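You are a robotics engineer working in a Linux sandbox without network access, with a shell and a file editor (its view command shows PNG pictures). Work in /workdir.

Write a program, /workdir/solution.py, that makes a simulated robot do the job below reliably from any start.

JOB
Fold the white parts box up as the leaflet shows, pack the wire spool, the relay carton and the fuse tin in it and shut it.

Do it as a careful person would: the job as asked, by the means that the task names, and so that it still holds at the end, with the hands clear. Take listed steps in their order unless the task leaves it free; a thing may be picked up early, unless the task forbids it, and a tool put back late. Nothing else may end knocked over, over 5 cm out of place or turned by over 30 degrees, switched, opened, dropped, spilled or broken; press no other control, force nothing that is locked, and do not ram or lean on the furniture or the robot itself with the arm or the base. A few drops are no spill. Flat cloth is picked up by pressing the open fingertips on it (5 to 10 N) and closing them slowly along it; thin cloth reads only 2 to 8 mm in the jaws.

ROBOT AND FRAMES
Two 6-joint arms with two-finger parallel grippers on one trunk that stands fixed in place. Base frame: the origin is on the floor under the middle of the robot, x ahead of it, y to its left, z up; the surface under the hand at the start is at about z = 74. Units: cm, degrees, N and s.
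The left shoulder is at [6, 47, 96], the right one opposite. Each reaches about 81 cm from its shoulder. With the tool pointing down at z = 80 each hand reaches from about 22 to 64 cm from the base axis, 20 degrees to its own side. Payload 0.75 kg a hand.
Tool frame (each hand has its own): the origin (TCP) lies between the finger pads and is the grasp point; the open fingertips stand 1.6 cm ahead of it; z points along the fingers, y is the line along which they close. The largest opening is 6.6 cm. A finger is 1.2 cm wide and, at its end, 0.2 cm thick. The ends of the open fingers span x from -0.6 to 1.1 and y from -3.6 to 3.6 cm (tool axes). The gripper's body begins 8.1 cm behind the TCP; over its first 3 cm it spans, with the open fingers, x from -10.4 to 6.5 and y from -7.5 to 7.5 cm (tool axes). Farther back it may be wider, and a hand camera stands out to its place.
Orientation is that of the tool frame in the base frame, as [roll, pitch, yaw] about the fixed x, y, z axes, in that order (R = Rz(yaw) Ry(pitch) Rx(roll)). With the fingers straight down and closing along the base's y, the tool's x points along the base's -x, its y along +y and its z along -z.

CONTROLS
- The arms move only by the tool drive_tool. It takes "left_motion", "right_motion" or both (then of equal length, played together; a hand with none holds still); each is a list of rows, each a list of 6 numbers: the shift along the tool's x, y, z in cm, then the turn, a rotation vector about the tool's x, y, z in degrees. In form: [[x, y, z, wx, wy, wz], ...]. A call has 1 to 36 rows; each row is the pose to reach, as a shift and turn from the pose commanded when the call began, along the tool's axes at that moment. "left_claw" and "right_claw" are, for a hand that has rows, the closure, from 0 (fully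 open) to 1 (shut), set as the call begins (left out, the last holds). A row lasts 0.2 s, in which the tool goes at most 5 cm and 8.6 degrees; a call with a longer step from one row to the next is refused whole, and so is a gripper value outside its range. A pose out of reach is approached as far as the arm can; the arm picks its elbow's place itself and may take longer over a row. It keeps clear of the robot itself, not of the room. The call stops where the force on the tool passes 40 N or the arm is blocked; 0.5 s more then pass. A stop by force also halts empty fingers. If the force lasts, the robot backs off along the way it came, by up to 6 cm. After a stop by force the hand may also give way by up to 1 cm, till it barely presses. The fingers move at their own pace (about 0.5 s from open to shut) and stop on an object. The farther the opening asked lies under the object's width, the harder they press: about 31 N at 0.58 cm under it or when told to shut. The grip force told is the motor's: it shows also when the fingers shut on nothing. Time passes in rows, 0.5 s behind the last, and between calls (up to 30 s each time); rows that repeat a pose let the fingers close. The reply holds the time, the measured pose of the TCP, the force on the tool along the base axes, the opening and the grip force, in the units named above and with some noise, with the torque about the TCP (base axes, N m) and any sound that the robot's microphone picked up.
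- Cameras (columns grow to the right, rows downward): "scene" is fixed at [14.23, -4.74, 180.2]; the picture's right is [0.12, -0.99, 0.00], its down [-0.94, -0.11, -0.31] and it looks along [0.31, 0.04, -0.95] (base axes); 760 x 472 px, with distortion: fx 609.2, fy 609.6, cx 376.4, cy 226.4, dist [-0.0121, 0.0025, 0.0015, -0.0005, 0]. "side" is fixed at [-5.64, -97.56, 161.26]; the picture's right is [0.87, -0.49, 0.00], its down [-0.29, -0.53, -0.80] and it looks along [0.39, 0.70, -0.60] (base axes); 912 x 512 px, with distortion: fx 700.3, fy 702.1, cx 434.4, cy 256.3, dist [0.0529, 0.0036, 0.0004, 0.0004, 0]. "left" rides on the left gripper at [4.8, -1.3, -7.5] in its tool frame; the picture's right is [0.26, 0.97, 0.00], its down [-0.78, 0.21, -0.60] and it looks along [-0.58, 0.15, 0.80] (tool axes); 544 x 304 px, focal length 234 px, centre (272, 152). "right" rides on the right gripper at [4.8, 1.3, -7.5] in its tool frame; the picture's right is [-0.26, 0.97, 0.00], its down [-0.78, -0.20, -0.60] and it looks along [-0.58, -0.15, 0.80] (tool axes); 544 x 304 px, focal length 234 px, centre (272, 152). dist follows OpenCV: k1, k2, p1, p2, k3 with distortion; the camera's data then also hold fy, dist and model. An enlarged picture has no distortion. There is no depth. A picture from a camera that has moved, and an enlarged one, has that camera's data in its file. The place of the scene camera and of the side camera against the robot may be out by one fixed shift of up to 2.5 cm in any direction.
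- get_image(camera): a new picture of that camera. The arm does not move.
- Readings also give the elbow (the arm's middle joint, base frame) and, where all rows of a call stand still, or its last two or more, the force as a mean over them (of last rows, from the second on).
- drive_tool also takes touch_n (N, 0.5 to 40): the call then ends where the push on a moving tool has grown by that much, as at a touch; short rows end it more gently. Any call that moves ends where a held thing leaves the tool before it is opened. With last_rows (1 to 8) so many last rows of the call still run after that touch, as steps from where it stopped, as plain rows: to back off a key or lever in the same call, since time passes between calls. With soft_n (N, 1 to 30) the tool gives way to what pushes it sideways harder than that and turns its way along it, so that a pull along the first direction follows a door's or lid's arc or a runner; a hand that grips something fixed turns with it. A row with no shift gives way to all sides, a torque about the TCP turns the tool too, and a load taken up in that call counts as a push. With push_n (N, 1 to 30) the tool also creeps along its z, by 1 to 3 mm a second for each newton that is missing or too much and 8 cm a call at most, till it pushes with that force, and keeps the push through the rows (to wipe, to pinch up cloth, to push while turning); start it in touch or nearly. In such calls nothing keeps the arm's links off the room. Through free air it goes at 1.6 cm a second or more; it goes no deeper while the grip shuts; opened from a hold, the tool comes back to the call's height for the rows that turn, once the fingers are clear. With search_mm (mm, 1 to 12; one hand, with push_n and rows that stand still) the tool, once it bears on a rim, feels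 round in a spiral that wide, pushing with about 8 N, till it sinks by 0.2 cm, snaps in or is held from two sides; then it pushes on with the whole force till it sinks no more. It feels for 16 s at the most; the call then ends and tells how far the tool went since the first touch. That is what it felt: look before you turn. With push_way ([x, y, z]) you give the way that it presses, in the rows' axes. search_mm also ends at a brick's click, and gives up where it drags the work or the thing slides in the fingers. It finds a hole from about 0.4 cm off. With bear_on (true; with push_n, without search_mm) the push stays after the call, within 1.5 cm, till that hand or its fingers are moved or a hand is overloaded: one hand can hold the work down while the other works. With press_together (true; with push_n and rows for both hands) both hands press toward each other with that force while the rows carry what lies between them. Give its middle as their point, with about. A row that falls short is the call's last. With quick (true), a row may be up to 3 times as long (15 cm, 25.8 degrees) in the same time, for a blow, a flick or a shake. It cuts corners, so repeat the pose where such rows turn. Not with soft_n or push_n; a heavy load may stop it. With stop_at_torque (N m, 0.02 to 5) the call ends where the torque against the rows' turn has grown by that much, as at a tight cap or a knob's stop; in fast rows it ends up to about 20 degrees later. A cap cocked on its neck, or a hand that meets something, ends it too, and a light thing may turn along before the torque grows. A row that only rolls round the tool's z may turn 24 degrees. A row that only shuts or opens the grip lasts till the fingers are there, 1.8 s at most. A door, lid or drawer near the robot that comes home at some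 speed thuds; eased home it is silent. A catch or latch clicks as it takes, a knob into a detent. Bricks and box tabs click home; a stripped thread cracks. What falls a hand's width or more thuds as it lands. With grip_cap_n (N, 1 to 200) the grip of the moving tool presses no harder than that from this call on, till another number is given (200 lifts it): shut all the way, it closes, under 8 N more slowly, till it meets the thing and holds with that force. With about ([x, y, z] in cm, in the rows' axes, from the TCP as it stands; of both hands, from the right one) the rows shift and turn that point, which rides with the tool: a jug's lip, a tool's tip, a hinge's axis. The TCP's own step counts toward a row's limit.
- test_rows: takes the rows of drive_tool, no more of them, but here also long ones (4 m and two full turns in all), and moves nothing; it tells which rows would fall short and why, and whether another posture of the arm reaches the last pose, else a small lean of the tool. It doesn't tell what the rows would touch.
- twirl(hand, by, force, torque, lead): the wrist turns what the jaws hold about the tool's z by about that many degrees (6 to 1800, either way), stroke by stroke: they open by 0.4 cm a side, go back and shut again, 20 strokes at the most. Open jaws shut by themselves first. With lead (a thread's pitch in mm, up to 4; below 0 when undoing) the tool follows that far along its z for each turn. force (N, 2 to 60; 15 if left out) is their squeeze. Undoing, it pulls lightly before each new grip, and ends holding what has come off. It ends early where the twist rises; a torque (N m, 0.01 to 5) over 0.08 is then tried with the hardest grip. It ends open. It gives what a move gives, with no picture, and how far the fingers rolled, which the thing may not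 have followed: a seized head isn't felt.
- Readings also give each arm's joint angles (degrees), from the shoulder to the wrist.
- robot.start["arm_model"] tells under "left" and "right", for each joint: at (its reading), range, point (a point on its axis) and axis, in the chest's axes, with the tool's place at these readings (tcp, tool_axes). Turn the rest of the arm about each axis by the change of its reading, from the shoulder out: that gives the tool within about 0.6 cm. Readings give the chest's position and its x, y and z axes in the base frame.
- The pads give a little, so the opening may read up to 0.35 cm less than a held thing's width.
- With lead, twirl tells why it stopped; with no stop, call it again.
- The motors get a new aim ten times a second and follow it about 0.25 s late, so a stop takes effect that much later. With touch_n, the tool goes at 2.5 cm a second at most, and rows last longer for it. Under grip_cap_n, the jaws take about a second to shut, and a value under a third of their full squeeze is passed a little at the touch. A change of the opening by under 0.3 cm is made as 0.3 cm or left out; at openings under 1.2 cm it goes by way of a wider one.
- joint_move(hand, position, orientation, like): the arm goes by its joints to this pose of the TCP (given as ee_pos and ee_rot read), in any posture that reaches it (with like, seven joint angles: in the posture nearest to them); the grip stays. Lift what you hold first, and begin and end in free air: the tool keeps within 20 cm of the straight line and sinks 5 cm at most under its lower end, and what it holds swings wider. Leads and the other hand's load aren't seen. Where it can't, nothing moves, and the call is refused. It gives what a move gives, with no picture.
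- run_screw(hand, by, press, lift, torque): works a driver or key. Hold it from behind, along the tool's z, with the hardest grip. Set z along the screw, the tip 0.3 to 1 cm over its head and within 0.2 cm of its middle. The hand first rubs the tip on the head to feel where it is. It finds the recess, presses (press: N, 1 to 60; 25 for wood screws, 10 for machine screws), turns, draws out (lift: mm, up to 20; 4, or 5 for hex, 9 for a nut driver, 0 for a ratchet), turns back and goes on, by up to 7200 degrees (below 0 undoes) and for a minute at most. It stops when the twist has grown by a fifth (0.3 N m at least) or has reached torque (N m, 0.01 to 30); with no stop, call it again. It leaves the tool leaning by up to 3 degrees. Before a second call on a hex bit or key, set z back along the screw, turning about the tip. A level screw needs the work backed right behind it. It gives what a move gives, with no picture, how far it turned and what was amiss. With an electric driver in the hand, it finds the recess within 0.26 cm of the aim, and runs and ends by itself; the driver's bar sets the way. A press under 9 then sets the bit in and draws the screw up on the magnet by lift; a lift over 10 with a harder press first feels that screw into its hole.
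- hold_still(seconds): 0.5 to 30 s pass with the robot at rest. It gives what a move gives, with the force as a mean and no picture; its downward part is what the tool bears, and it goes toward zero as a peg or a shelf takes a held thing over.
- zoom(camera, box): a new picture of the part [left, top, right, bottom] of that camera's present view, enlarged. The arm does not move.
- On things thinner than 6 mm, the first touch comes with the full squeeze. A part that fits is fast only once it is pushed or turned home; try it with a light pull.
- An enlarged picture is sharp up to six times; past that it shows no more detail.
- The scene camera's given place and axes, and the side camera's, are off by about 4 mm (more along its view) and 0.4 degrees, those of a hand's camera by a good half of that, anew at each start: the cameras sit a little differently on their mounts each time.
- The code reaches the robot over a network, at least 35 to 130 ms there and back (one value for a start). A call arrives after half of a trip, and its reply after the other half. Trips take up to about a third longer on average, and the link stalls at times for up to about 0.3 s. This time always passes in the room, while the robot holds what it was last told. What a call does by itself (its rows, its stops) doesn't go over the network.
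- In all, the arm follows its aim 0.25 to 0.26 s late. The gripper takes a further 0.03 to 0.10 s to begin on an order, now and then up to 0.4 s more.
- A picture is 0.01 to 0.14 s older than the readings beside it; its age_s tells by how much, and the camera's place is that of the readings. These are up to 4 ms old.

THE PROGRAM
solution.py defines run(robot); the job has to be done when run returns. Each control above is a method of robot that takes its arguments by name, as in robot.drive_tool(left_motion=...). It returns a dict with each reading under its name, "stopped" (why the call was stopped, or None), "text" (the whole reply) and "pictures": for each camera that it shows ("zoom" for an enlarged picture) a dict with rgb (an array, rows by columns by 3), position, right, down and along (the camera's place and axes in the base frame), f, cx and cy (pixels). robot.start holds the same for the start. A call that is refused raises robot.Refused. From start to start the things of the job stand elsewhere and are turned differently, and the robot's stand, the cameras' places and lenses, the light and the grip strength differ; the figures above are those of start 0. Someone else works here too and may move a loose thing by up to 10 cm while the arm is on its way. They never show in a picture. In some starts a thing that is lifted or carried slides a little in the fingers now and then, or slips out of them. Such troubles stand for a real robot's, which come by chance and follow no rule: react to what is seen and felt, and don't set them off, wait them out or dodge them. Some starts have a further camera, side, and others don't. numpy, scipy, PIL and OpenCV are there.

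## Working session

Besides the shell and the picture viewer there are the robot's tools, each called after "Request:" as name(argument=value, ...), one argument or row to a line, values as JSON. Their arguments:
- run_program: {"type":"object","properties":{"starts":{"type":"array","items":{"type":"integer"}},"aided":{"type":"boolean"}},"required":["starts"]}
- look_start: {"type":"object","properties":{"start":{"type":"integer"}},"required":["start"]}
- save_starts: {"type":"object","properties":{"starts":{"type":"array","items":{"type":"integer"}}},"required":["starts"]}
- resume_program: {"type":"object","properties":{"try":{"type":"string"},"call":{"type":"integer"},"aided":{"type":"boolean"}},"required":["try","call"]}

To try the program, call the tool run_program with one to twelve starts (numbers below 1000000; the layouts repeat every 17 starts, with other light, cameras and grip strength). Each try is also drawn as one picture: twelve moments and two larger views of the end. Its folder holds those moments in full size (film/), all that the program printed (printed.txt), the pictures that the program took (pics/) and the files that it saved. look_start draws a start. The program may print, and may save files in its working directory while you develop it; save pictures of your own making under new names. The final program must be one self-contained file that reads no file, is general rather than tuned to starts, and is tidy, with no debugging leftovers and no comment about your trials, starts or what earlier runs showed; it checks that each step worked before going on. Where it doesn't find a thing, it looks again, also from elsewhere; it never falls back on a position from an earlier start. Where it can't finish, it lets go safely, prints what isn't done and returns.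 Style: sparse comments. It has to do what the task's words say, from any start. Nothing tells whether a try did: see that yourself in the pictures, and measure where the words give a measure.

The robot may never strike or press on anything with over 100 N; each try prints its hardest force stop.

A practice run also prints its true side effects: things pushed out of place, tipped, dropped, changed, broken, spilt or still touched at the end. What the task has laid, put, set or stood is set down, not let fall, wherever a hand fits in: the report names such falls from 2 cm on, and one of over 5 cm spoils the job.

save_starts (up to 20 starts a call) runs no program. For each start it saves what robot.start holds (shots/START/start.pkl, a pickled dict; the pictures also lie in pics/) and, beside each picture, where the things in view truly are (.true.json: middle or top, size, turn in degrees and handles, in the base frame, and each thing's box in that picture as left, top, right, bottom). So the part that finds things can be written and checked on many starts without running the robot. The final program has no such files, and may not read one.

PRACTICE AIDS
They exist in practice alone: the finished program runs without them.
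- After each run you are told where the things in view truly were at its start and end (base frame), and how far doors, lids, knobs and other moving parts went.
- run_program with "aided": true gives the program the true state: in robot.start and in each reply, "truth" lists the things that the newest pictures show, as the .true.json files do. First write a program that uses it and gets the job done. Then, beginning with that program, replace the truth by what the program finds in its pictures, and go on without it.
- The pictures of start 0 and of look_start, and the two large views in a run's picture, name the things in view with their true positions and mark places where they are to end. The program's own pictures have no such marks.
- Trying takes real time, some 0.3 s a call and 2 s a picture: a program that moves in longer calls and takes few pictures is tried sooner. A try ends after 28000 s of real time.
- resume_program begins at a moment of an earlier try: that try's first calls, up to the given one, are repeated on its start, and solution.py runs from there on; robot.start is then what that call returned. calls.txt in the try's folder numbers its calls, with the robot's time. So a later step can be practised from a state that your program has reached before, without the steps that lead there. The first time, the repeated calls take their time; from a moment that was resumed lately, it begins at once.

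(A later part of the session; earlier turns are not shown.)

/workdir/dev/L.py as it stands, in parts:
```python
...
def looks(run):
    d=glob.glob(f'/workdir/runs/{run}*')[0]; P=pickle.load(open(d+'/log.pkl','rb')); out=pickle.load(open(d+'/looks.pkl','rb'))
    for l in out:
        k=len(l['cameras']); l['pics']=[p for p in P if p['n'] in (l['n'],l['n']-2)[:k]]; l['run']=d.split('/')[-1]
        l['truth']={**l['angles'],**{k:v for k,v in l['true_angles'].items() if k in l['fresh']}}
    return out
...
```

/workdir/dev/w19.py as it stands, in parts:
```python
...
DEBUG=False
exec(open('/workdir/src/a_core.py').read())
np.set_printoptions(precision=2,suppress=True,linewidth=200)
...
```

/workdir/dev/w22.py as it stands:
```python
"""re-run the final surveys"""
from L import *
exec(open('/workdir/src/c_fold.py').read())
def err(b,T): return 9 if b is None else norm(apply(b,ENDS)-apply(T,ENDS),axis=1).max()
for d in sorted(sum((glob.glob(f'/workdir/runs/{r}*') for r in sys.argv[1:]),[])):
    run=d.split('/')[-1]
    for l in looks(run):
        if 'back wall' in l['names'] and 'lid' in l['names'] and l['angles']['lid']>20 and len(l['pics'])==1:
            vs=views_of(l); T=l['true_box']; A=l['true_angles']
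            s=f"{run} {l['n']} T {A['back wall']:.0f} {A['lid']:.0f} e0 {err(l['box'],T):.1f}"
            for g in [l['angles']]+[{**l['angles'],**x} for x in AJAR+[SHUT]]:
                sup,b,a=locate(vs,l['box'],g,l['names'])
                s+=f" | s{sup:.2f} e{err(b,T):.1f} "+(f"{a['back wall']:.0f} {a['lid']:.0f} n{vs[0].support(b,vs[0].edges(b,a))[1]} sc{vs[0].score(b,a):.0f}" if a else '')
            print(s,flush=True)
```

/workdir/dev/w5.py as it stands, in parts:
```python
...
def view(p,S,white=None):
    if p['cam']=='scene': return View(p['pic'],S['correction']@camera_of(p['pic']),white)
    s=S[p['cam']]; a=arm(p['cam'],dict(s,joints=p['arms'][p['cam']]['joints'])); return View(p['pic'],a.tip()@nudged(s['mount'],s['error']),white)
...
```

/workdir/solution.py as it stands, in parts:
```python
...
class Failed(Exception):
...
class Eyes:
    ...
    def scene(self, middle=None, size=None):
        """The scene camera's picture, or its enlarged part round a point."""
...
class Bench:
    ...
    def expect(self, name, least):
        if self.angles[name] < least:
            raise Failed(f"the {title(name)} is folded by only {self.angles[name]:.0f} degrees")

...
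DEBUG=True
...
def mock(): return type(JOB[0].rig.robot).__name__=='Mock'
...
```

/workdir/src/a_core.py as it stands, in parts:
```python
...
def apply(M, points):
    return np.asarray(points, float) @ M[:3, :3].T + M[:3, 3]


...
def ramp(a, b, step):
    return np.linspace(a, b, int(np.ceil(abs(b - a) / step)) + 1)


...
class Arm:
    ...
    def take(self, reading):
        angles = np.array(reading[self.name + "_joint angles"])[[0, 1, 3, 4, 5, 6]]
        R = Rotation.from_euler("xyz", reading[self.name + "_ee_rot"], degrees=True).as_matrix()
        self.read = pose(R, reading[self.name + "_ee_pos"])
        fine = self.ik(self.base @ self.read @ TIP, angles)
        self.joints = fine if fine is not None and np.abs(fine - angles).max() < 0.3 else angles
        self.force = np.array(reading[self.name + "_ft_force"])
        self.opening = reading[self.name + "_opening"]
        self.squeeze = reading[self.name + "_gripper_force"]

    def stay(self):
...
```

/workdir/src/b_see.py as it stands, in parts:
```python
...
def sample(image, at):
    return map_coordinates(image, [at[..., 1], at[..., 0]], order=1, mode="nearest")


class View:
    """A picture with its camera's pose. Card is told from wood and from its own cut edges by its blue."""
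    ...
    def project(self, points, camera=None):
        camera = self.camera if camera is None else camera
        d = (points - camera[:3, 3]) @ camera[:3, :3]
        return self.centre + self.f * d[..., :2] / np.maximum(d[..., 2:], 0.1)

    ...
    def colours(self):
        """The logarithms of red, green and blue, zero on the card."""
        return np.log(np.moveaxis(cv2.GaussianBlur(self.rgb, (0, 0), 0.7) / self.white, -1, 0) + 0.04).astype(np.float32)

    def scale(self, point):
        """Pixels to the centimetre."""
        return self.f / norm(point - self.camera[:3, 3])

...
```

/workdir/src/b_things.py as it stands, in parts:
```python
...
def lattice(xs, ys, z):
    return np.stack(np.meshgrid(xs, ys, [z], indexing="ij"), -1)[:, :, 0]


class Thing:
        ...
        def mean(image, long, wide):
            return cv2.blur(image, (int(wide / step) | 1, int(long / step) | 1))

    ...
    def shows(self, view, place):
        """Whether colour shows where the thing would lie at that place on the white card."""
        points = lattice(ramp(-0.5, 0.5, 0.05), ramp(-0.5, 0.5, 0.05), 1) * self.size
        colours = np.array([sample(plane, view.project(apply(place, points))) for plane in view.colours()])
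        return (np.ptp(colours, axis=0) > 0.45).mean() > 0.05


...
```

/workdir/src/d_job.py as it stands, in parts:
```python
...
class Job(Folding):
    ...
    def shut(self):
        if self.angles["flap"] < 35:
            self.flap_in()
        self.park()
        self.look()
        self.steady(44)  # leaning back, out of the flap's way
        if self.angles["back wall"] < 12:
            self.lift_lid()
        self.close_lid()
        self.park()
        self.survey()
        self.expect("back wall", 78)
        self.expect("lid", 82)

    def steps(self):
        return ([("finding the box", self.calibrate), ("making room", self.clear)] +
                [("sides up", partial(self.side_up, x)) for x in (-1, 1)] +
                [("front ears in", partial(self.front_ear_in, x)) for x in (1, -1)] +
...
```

```bash
cd /workdir/dev; (timeout 560 python3 w22.py 063_start56 063_start57 063_start58 063_start59 063_start60 063_start61 063_start62 063_start63 063_start65 060_start37 061 > /tmp/s1.txt 2>&1 & timeout 560 python3 w22.py 062 > /tmp/s2.txt 2>&1; wait); cat /tmp/s1.txt /tmp/s2.txt
```

```text
060_start37 492 T 68 53 e0 1.7 | s0.00 e9.0  | s0.44 e0.1 53 30 n444 sc75 | s0.48 e0.1 41 53 n418 sc79 | s0.57 e0.2 51 52 n417 sc84 | s0.47 e3.2 137 24 n410 sc129
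060_start37 512 T 54 55 e0 4.2 | s0.41 e3.5 89 51 n342 sc77 | s0.41 e0.1 66 22 n427 sc62 | s0.00 e9.0  | s0.47 e0.3 52 92 n302 sc81 | s0.41 e3.0 136 25 n414 sc124
060_start37 532 T 51 53 e0 5.4 | s0.00 e9.0  | s0.00 e9.0  | s0.41 e0.1 45 47 n439 sc67 | s0.50 e0.1 46 58 n424 sc75 | s0.42 e3.1 139 22 n418 sc120
060_start37 552 T 51 53 e0 5.2 | s0.00 e9.0  | s0.00 e9.0  | s0.00 e9.0  | s0.41 e1.2 50 92 n315 sc65 | s0.00 e9.0 
060_start37 572 T 51 53 e0 5.2 | s0.00 e9.0  | s0.00 e9.0  | s0.00 e9.0  | s0.44 e2.9 85 95 n418 sc112 | s0.45 e2.9 97 79 n395 sc105
061_start37 11 T 70 41 e0 2.0 | s0.34 e2.7 36 53 n458 sc45 | s0.46 e0.2 46 26 n590 sc91 | s0.49 e0.3 33 48 n543 sc91 | s0.55 e0.2 39 53 n541 sc90 | s0.53 e0.3 97 82 n502 sc154
061_start37 70 T 88 94 e0 0.5 | s0.64 e0.1 89 93 n484 sc195 | s0.50 e0.2 92 87 n541 sc171 | s0.59 e0.1 91 92 n515 sc188 | s0.58 e0.2 89 90 n489 sc194 | s0.64 e0.1 89 93 n484 sc195
063_start56 497 T 88 93 e0 0.2 | s0.63 e0.3 87 94 n421 sc193 | s0.58 e0.6 94 87 n511 sc193 | s0.46 e0.3 82 97 n436 sc137 | s0.42 e0.3 94 85 n468 sc151 | s0.63 e0.3 87 94 n421 sc193
063_start57 497 T 88 94 e0 0.5 | s0.47 e0.2 89 93 n478 sc180 | s0.41 e0.3 73 8 n475 sc100 | s0.40 e0.3 43 49 n466 sc100 | s0.56 e0.2 89 90 n456 sc172 | s0.47 e0.2 89 93 n478 sc180
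063_start58 491 T 88 93 e0 0.2 | s0.66 e0.3 87 96 n461 sc183 | s0.44 e0.5 74 30 n350 sc78 | s0.44 e0.5 63 45 n349 sc79 | s0.58 e0.3 90 89 n365 sc144 | s0.66 e0.3 87 96 n461 sc183
063_start59 486 T 88 93 e0 0.1 | s0.58 e0.2 87 95 n457 sc159 | s0.61 e0.6 94 84 n490 sc171 | s0.41 e0.3 82 92 n432 sc120 | s0.35 e0.9 95 50 n390 sc78 | s0.58 e0.2 87 95 n457 sc159
063_start60 490 T 88 92 e0 0.2 | s0.51 e0.1 87 94 n451 sc171 | s0.49 e0.3 85 96 n454 sc175 | s0.31 e0.2 51 42 n443 sc60 | s0.50 e0.2 85 94 n420 sc161 | s0.51 e0.1 87 94 n451 sc171
062_start41 448 T 90 92 e0 0.2 | s0.68 e0.2 90 93 n464 sc191 | s0.69 e0.2 89 95 n459 sc183 | s0.61 e0.3 91 94 n449 sc177 | s0.64 e0.2 89 90 n418 sc169 | s0.68 e0.2 90 93 n464 sc191
062_start42 482 T 89 92 e0 0.1 | s0.66 e0.1 90 93 n503 sc225 | s0.63 e0.1 89 95 n435 sc170 | s0.60 e0.3 91 94 n493 sc204 | s0.69 e0.2 90 89 n457 sc207 | s0.66 e0.1 90 93 n503 sc225
062_start43 503 T 88 92 e0 0.2 | s0.53 e0.2 86 94 n469 sc178 | s0.60 e0.2 86 95 n461 sc181 | s0.00 e9.0  | s0.53 e0.2 89 90 n447 sc181 | s0.53 e0.2 86 94 n469 sc178
062_start44 474 T 88 92 e0 0.3 | s0.67 e0.2 86 93 n417 sc140 | s0.51 e0.8 96 85 n471 sc134 | s0.46 e0.4 84 93 n463 sc135 | s0.50 e0.9 97 81 n374 sc120 | s0.67 e0.2 86 93 n417 sc140
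062_start45 477 T 88 93 e0 0.5 | s0.53 e0.4 89 89 n482 sc177 | s0.39 e0.4 79 97 n441 sc95 | s0.33 e0.7 67 46 n465 sc87 | s0.53 e0.4 88 91 n388 sc137 | s0.53 e0.4 89 89 n482 sc177
062_start46 492 T 88 92 e0 0.2 | s0.68 e0.2 88 92 n354 sc168 | s0.61 e0.7 95 85 n467 sc192 | s0.53 e0.3 83 93 n384 sc168 | s0.64 e0.8 96 82 n365 sc164 | s0.68 e0.2 88 92 n354 sc168
062_start47 492 T 88 94 e0 0.2 | s0.70 e0.2 87 92 n423 sc172 | s0.45 e0.3 66 38 n398 sc85 | s0.42 e0.3 60 97 n446 sc101 | s0.59 e0.2 87 92 n401 sc156 | s0.70 e0.2 87 92 n423 sc172
062_start49 490 T 88 94 e0 0.5 | s0.68 e0.2 86 92 n459 sc196 | s0.45 e0.4 87 7 n432 sc85 | s0.35 e0.4 58 97 n481 sc85 | s0.53 e0.2 86 93 n422 sc155 | s0.68 e0.2 86 92 n459 sc196
062_start50 474 T 88 94 e0 0.1 | s0.50 e0.1 84 95 n444 sc176 | s0.52 e0.3 75 93 n387 sc105 | s0.44 e0.4 63 95 n385 sc94 | s0.59 e0.2 89 90 n396 sc159 | s0.50 e0.1 84 95 n444 sc176
062_start53 497 T 88 92 e0 0.3 | s0.67 e0.2 87 92 n382 sc149 | s0.66 e0.6 93 85 n438 sc186 | s0.48 e0.1 92 90 n382 sc123 | s0.53 e0.1 92 87 n388 sc121 | s0.67 e0.2 87 92 n382 sc149
062_start54 490 T 88 94 e0 0.3 | s0.62 e0.3 88 95 n421 sc161 | s0.65 e0.7 94 84 n457 sc179 | s0.44 e0.4 93 89 n461 sc142 | s0.61 e0.7 95 83 n389 sc146 | s0.62 e0.3 88 95 n421 sc161
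```

```bash
cd /workdir/dev; cat > w23.py <<'E'
"""does colour show inside the box?"""
from L import *
for d in sorted(sum((glob.glob(f'/workdir/runs/{r}*') for r in sys.argv[1:]),[])):
    run=d.split('/')[-1]; s=run
    L=looks(run)
    last=[l for l in L if l['names']==() and l['found'] is not None]
    for l in [l for l in L if ('back wall' in l['names'] and 'lid' in l['names'] and l['angles']['lid']>20 and len(l['pics'])==1)]+last[-1:]:
        p=l['pics'][0]; w=p['arms']['extra']['whites']['scene']; v=View(p['pic'],l['cameras'][0],w); B=l['true_box']
        pts=apply(B,lattice(ramp(-7,7,0.2),ramp(-5.5,6.5,0.2),5.6))
        c=np.array([sample(pl,v.project(pts)) for pl in v.colours()]); q=np.ptp(c,axis=0)
        s+=f" | {l['n']} lid{l['true_angles'].get('lid',0):.0f} "+' '.join(f"{(q>t).mean():.3f}" for t in (0.45,0.7))
    print(s,flush=True)
E
time python3 w23.py 063 062 061 060_start37
```

```text
060_start37 | 492 lid53 0.195 0.061 | 512 lid55 0.203 0.082 | 532 lid53 0.196 0.111 | 552 lid53 0.201 0.118 | 572 lid53 0.180 0.111 | 454 lid3 0.012 0.000
061_start37 | 11 lid41 0.207 0.059 | 70 lid94 0.000 0.000 | 36 lid9 0.165 0.056
062_start41 | 448 lid92 0.000 0.000 | 414 lid2 0.069 0.018
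062_start42 | 482 lid92 0.000 0.000 | 448 lid-0 0.011 0.003
062_start43 | 503 lid92 0.000 0.000 | 469 lid-0 0.050 0.014
062_start44 | 474 lid92 0.000 0.000 | 440 lid-1 0.153 0.052
062_start45 | 477 lid93 0.000 0.000 | 443 lid4 0.084 0.015
062_start46 | 492 lid92 0.000 0.000 | 458 lid5 0.145 0.050
062_start47 | 492 lid94 0.000 0.000 | 458 lid4 0.132 0.050
062_start48 | 471 lid6 0.005 0.000
062_start49 | 490 lid94 0.000 0.000 | 456 lid4 0.152 0.052
062_start50 | 474 lid94 0.000 0.000 | 440 lid2 0.123 0.040
062_start53 | 497 lid92 0.000 0.000 | 463 lid4 0.159 0.054
062_start54 | 490 lid94 0.000 0.000 | 456 lid6 0.123 0.035
063_start55 | 506 lid93 0.000 0.000 | 472 lid0 0.118 0.026
063_start56 | 497 lid93 0.000 0.000 | 463 lid-1 0.250 0.215
063_start57 | 497 lid94 0.000 0.000 | 463 lid-1 0.153 0.024
063_start58 | 491 lid93 0.000 0.000 | 457 lid0 0.098 0.014
063_start59 | 486 lid93 0.000 0.000 | 452 lid-1 0.012 0.006
063_start60 | 490 lid92 0.000 0.000 | 456 lid-0 0.104 0.024
063_start61 | 487 lid92 0.000 0.000 | 453 lid-1 0.128 0.032
063_start62 | 491 lid93 0.000 0.000 | 457 lid-1 0.163 0.038
063_start63 | 495 lid94 0.000 0.000 | 461 lid-1 0.222 0.172
063_start65 | 479 lid94 0.000 0.000 | 445 lid-1 0.199 0.077
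063_start67 | 480 lid92 0.000 0.000 | 446 lid-0 0.118 0.033
063_start68 | 482 lid92 0.000 0.000 | 489 lid92 0.000 0.000 | 514 lid93 0.000 0.000 | 490 lid92 0.000 0.000
real	0m9.631s
user	0m6.461s
sys	0m2.340s
```

```bash
cd /workdir; python3 - <<'E'
def sub(p,old,new):
    s=open(p).read(); assert s.count(old)==1,(p,old); open(p,'w').write(s.replace(old,new))
sub('src/b_see.py','''    def scale(self, point):''','''    def coloured(self, points):
        """The share of these points that look neither white nor grey."""
        colours = np.array([sample(plane, self.project(points)) for plane in self.colours()])
        return (np.ptp(colours, axis=0) > 0.45).mean()

    def scale(self, point):''')
sub('src/b_things.py','''        points = lattice(ramp(-0.5, 0.5, 0.05), ramp(-0.5, 0.5, 0.05), 1) * self.size
        colours = np.array([sample(plane, view.project(apply(place, points))) for plane in view.colours()])
        return (np.ptp(colours, axis=0) > 0.45).mean() > 0.05
''','''        points = lattice(ramp(-0.5, 0.5, 0.05), ramp(-0.5, 0.5, 0.05), 1) * self.size
        return view.coloured(apply(place, points)) > 0.05
''')
sub('src/d_job.py','''        self.expect("lid", 82)
''','''        self.expect("lid", 82)
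        top = apply(self.box, lattice(ramp(-6.5, 6.5, 0.2), ramp(-5, 6, 0.2), 5.6))
        if self.eyes.scene(top.mean((0, 1)), 30).coloured(top) > 0.03:
            raise Failed("the box's contents still show")
''')
E
cat > dev/final <<'E'
#!/bin/bash
# builds the tidy solution
cd /workdir; cat src/[a-d]_*.py | grep -v '^ *if DEBUG:' > solution.py; python3 -m py_compile solution.py
python3 - <<'P'
import ast,re
s=open('/workdir/solution.py').read(); t=ast.parse(s)
names=[n.name for n in ast.walk(t) if isinstance(n,(ast.FunctionDef,ast.ClassDef))]
names+=[x.id for n in t.body if isinstance(n,ast.Assign) for tg in n.targets for x in ast.walk(tg) if isinstance(x,ast.Name)]
names+=[a.asname or a.name for n in t.body if isinstance(n,(ast.Import,ast.ImportFrom)) for a in n.names]
print('unused:',[n for n in set(names) if len(re.findall(r'\b'+n+r'\b',s))<2])
attrs={n.attr for n in ast.walk(t) if isinstance(n,ast.Attribute) and isinstance(n.ctx,ast.Store)}-{n.attr for n in ast.walk(t) if isinstance(n,ast.Attribute) and isinstance(n.ctx,ast.Load)}
print('write-only attrs:',attrs)
for f in ast.walk(t):
    if isinstance(f,ast.FunctionDef):
        st={n.id for n in ast.walk(f) if isinstance(n,ast.Name) and isinstance(n.ctx,ast.Store)}|{a.arg for a in f.args.args}
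        ld={n.id for n in ast.walk(f) if isinstance(n,ast.Name) and isinstance(n.ctx,ast.Load)}
        if st-ld-{'_','self'}: print(f.name,st-ld-{'_','self'})
print(len(s.splitlines()),'lines; longest',max(map(len,s.splitlines())), 'DEBUG' in s)
P
E
chmod +x dev/final; dev/final; cat dev/mock.py | head -80
```

```text
unused: ['run']
write-only attrs: {'force', 'squeeze'}
1647 lines; longest 139 False
"""kinematic stand-in for the robot: checks rows, limits, wrist flips and clearances; vision is replaced by what is expected"""
import sys,pickle,numpy as np,json,glob,os
os.makedirs('/tmp/mock'+sys.argv[1],exist_ok=True); os.chdir('/tmp/mock'+sys.argv[1]); exec(open('/workdir/solution.py').read())
class Mock:
    class Refused(Exception): pass
    def __init__(s,n):
        s.start=pickle.load(open(f'/workdir/shots/{n}/start.pkl','rb')); s.a={h:Arm(h,s.start) for h in ('left','right')}
        s.q={h:a.joints.copy() for h,a in s.a.items()}; s.c={h:a.read for h,a in s.a.items()}; s.op={h:6.6 for h in s.a}; s.n=0; s.t=0; s.hist=[]; s.width=0
        s.T={t['name']:t for f in glob.glob(f'/workdir/shots/{n}/pics/*.true.json') for t in json.load(open(f))['things']}
    def reply(s):
        s.n+=1; r=dict(text='heard: click' if any(abs(o-1.5)<0.01 for o in s.op.values()) else '',stopped=None,time_s=round(s.t,1),pictures={})
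        for h,a in s.a.items():
            q=s.q[h]+a.sag(s.q[h])[0]; M=a.fk(q)@UNTIP
            r.update({h+'_ee_pos':M[:3,3],h+'_ee_rot':Rotation.from_matrix(M[:3,:3]).as_euler('xyz',degrees=True),h+'_joint angles':np.insert(q,2,0),h+'_ft_force':[0,0,0],h+'_moment':[0,0,0],h+'_opening':max(s.op[h],s.width,0.86),h+'_gripper_force':0})
        return r
    def joint_move(s,hand,position,orientation,like):
        s.c[hand]=pose(Rotation.from_euler('xyz',orientation,degrees=True).as_matrix(),position); s.q[hand]=s.a[hand].ik(s.c[hand]@TIP,np.delete(like,2)); return s.reply()
    def drive_tool(s,**k):
        n=max(len(k.get(h+'_motion',[])) for h in s.a); C=dict(s.c); s.t+=0.2*n+0.8
        where='/'.join(f.name for f in traceback.extract_stack()[4:] if f.name not in('go','move','_logged','call','drive_tool','travel','attempt','<lambda>'))
        for i in range(n):
            for h,a in s.a.items():
                if h+'_motion' not in k: continue
                r=k[h+'_motion'][i]; M=C[h]@pose(Rotation.from_rotvec(r[3:],degrees=True).as_matrix(),r[:3]); q=a.ik(M@TIP,s.q[h])
                if q is None: print('MOCK reach',where,h,M[:3,3]); continue
                if np.abs(q-s.q[h]).max()>22 or abs(q[4])<10 or q[2]<14.5: print('MOCK fast/singular',where,h,q.round(0))
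                s.q[h]=q; s.c[h]=M
                if h+'_claw' in k: s.op[h]=6.6*(1-k[h+'_claw'])
            s.hist.append((where,{h:s.q[h].copy() for h in s.a}))
        return s.reply()
    def hold_still(s,seconds): s.t+=seconds; return s.reply()
def body(a,q):
    M,p,_=a.chain(q+a.sag(q)[0]); P=[]
    for z,r in ((-3,1.3),(-5.5,2.8),(-13,3),(-17,3),(-21.5,4)): P.append([*apply(M,[0,0,z]),r])
    for y in (-6,-3,0,3,6): P.append([*apply(M,[-0.5,y,-10.2]),2.0])
    P.append([*apply(M,[5.3,-1.3*a.side,-9.6]),1.5])
    for x in (-5,-8.8): P.append([*apply(M,[x,0,-13.1]),2.6])
    for t in (0.25,0.5,0.75,1): P.append([*(p[3]+(p[2]-p[3])*t),3.5])
    return np.array(P)
def tp(t): return pose(rot(Z,t['yaw']),[*t['centre'][:2],TABLE])
def m_look(job,arm=None,*names,**k):
    for n in names:
        if n in (('side',1),('side',-1),'inner wall','flap') and job.angles['back wall']==0 and 0<job.angles[n]<17: job.angles[n]+=3
def m_cal(job):
    for a in job.rig.arms: job.rig.place(a,parked(a))
    for a in job.rig.arms:
        for q in LOOKS: job.rig.travel(a,a.fk(q),JAWS)
        job.park(a)
    job.set_box(tp(m.T['white parts box']))
def m_search(job,wanted,avoid=()):
    for a in job.rig.arms: job.park(a)
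    for t in wanted: t.pose=t.last=getattr(t,'last',tp(m.T[t.name]))
def m_find(job,t,views,*a):
    view,middle,_=views[0]
    m.width=t.size[1]; t.score=1; A=[a for a in JOB[0].rig.arms if a.name==view][0]
    if norm(t.last[:2,3]-middle[:2])>0.1: x=A.goal[:3,0]; t.last=pose(rot(Z,np.degrees(np.arctan2(x[1],x[0]))),[*middle[:2],TABLE]); m.width=0
    return t.last
_pull=Job.pull
def m_pull(job,arm,t): print('PULL',t.name); s=t.last[:3,3]; t.last=shift(*8*unit([42-s[0],38*arm.side-s[1],0]))@t.last; _pull(job,arm,t)
Thing.shows=lambda t,*a:(setattr(m,'width',0),True)[1]; Job.look=m_look; Job.calibrate=m_cal; Job.search=m_search; Job.sight=m_find; Eyes.hand=lambda e,a:a.name; Job.survey=lambda j:print('SURVEY'); Job.pull=m_pull
exec(open('/workdir/dev/mock_more.py').read())
for n in sys.argv[1:]:
    m=Mock(int(n)); JOB.clear(); TRACE.clear(); run(m); w={}
    for where,q in m.hist:
        A,B=[body(m.a[h],q[h]) for h in m.a]; AB=np.vstack([A,B])
        g=(np.linalg.norm(A[:,None,:3]-B[None,:,:3],axis=2)-A[:,None,3]-B[None,:,3]).min()
        for k,v in (('hands',g-1.0),('table',min((P[2:,2]-P[2:,3]-74).min() for P in (A,B))+0.3),('platform',(np.hypot(np.maximum(AB[:,0]-16,0),np.maximum(AB[:,2]-83.3,0))-AB[:,3]).min()-1.5),('leaflet',(61-AB[:,0]-AB[:,3]+0.3*(AB[:,2]-74))[np.abs(AB[:,1])<33].min(initial=9)),('wall',60-(AB[:,1]+AB[:,3]).max())):
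            if v<0: w[k+':'+where]=min(w.get(k+':'+where,0),round(float(v),1))
    print(n,'calls',m.n,'time',round(m.t),w)
```

```bash
cd /workdir; python3 - <<'E'
def sub(p,old,new):
    s=open(p).read(); assert s.count(old)==1,(p,old); open(p,'w').write(s.replace(old,new))
sub('src/a_core.py','''        self.force = np.array(reading[self.name + "_ft_force"])
''','''        if DEBUG: self.force = np.array(reading[self.name + "_ft_force"])
''')
sub('src/a_core.py','''        self.squeeze = reading[self.name + "_gripper_force"]
''','')
sub('dev/mock.py',"exec(open('/workdir/dev/mock_more.py').read())","class _V:\n    def coloured(s,p): return 0\nEyes.scene=lambda e,*a:_V()\nexec(open('/workdir/dev/mock_more.py').read())")
E
grep -n squeeze src/*.py; dev/mk; python3 dev/mock.py 2 3; dev/final; cp solution.py /tmp/final_v1.py; grep -n "print\|open(" solution.py
```

```text
SURVEY
2 calls 327 time 982 {'leaflet:pack/carry/approach/come': -0.6, 'leaflet:pack/set_aside/carry/approach/come': -1.1, 'leaflet:pack/set_aside/carry': -3.4}
SURVEY
3 calls 336 time 1013 {}
unused: ['run']
write-only attrs: set()
1645 lines; longest 139 False
1596:                    print(f"While withdrawing, {trouble}.")
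1631:                print(f"Trying again: {trouble}.")
1643:            print(f"Stopped: {trouble}. Not done:", ", ".join(dict.fromkeys(what for what, _ in steps[k:])))
1645:    print("The box is folded, packed and shut.")
```

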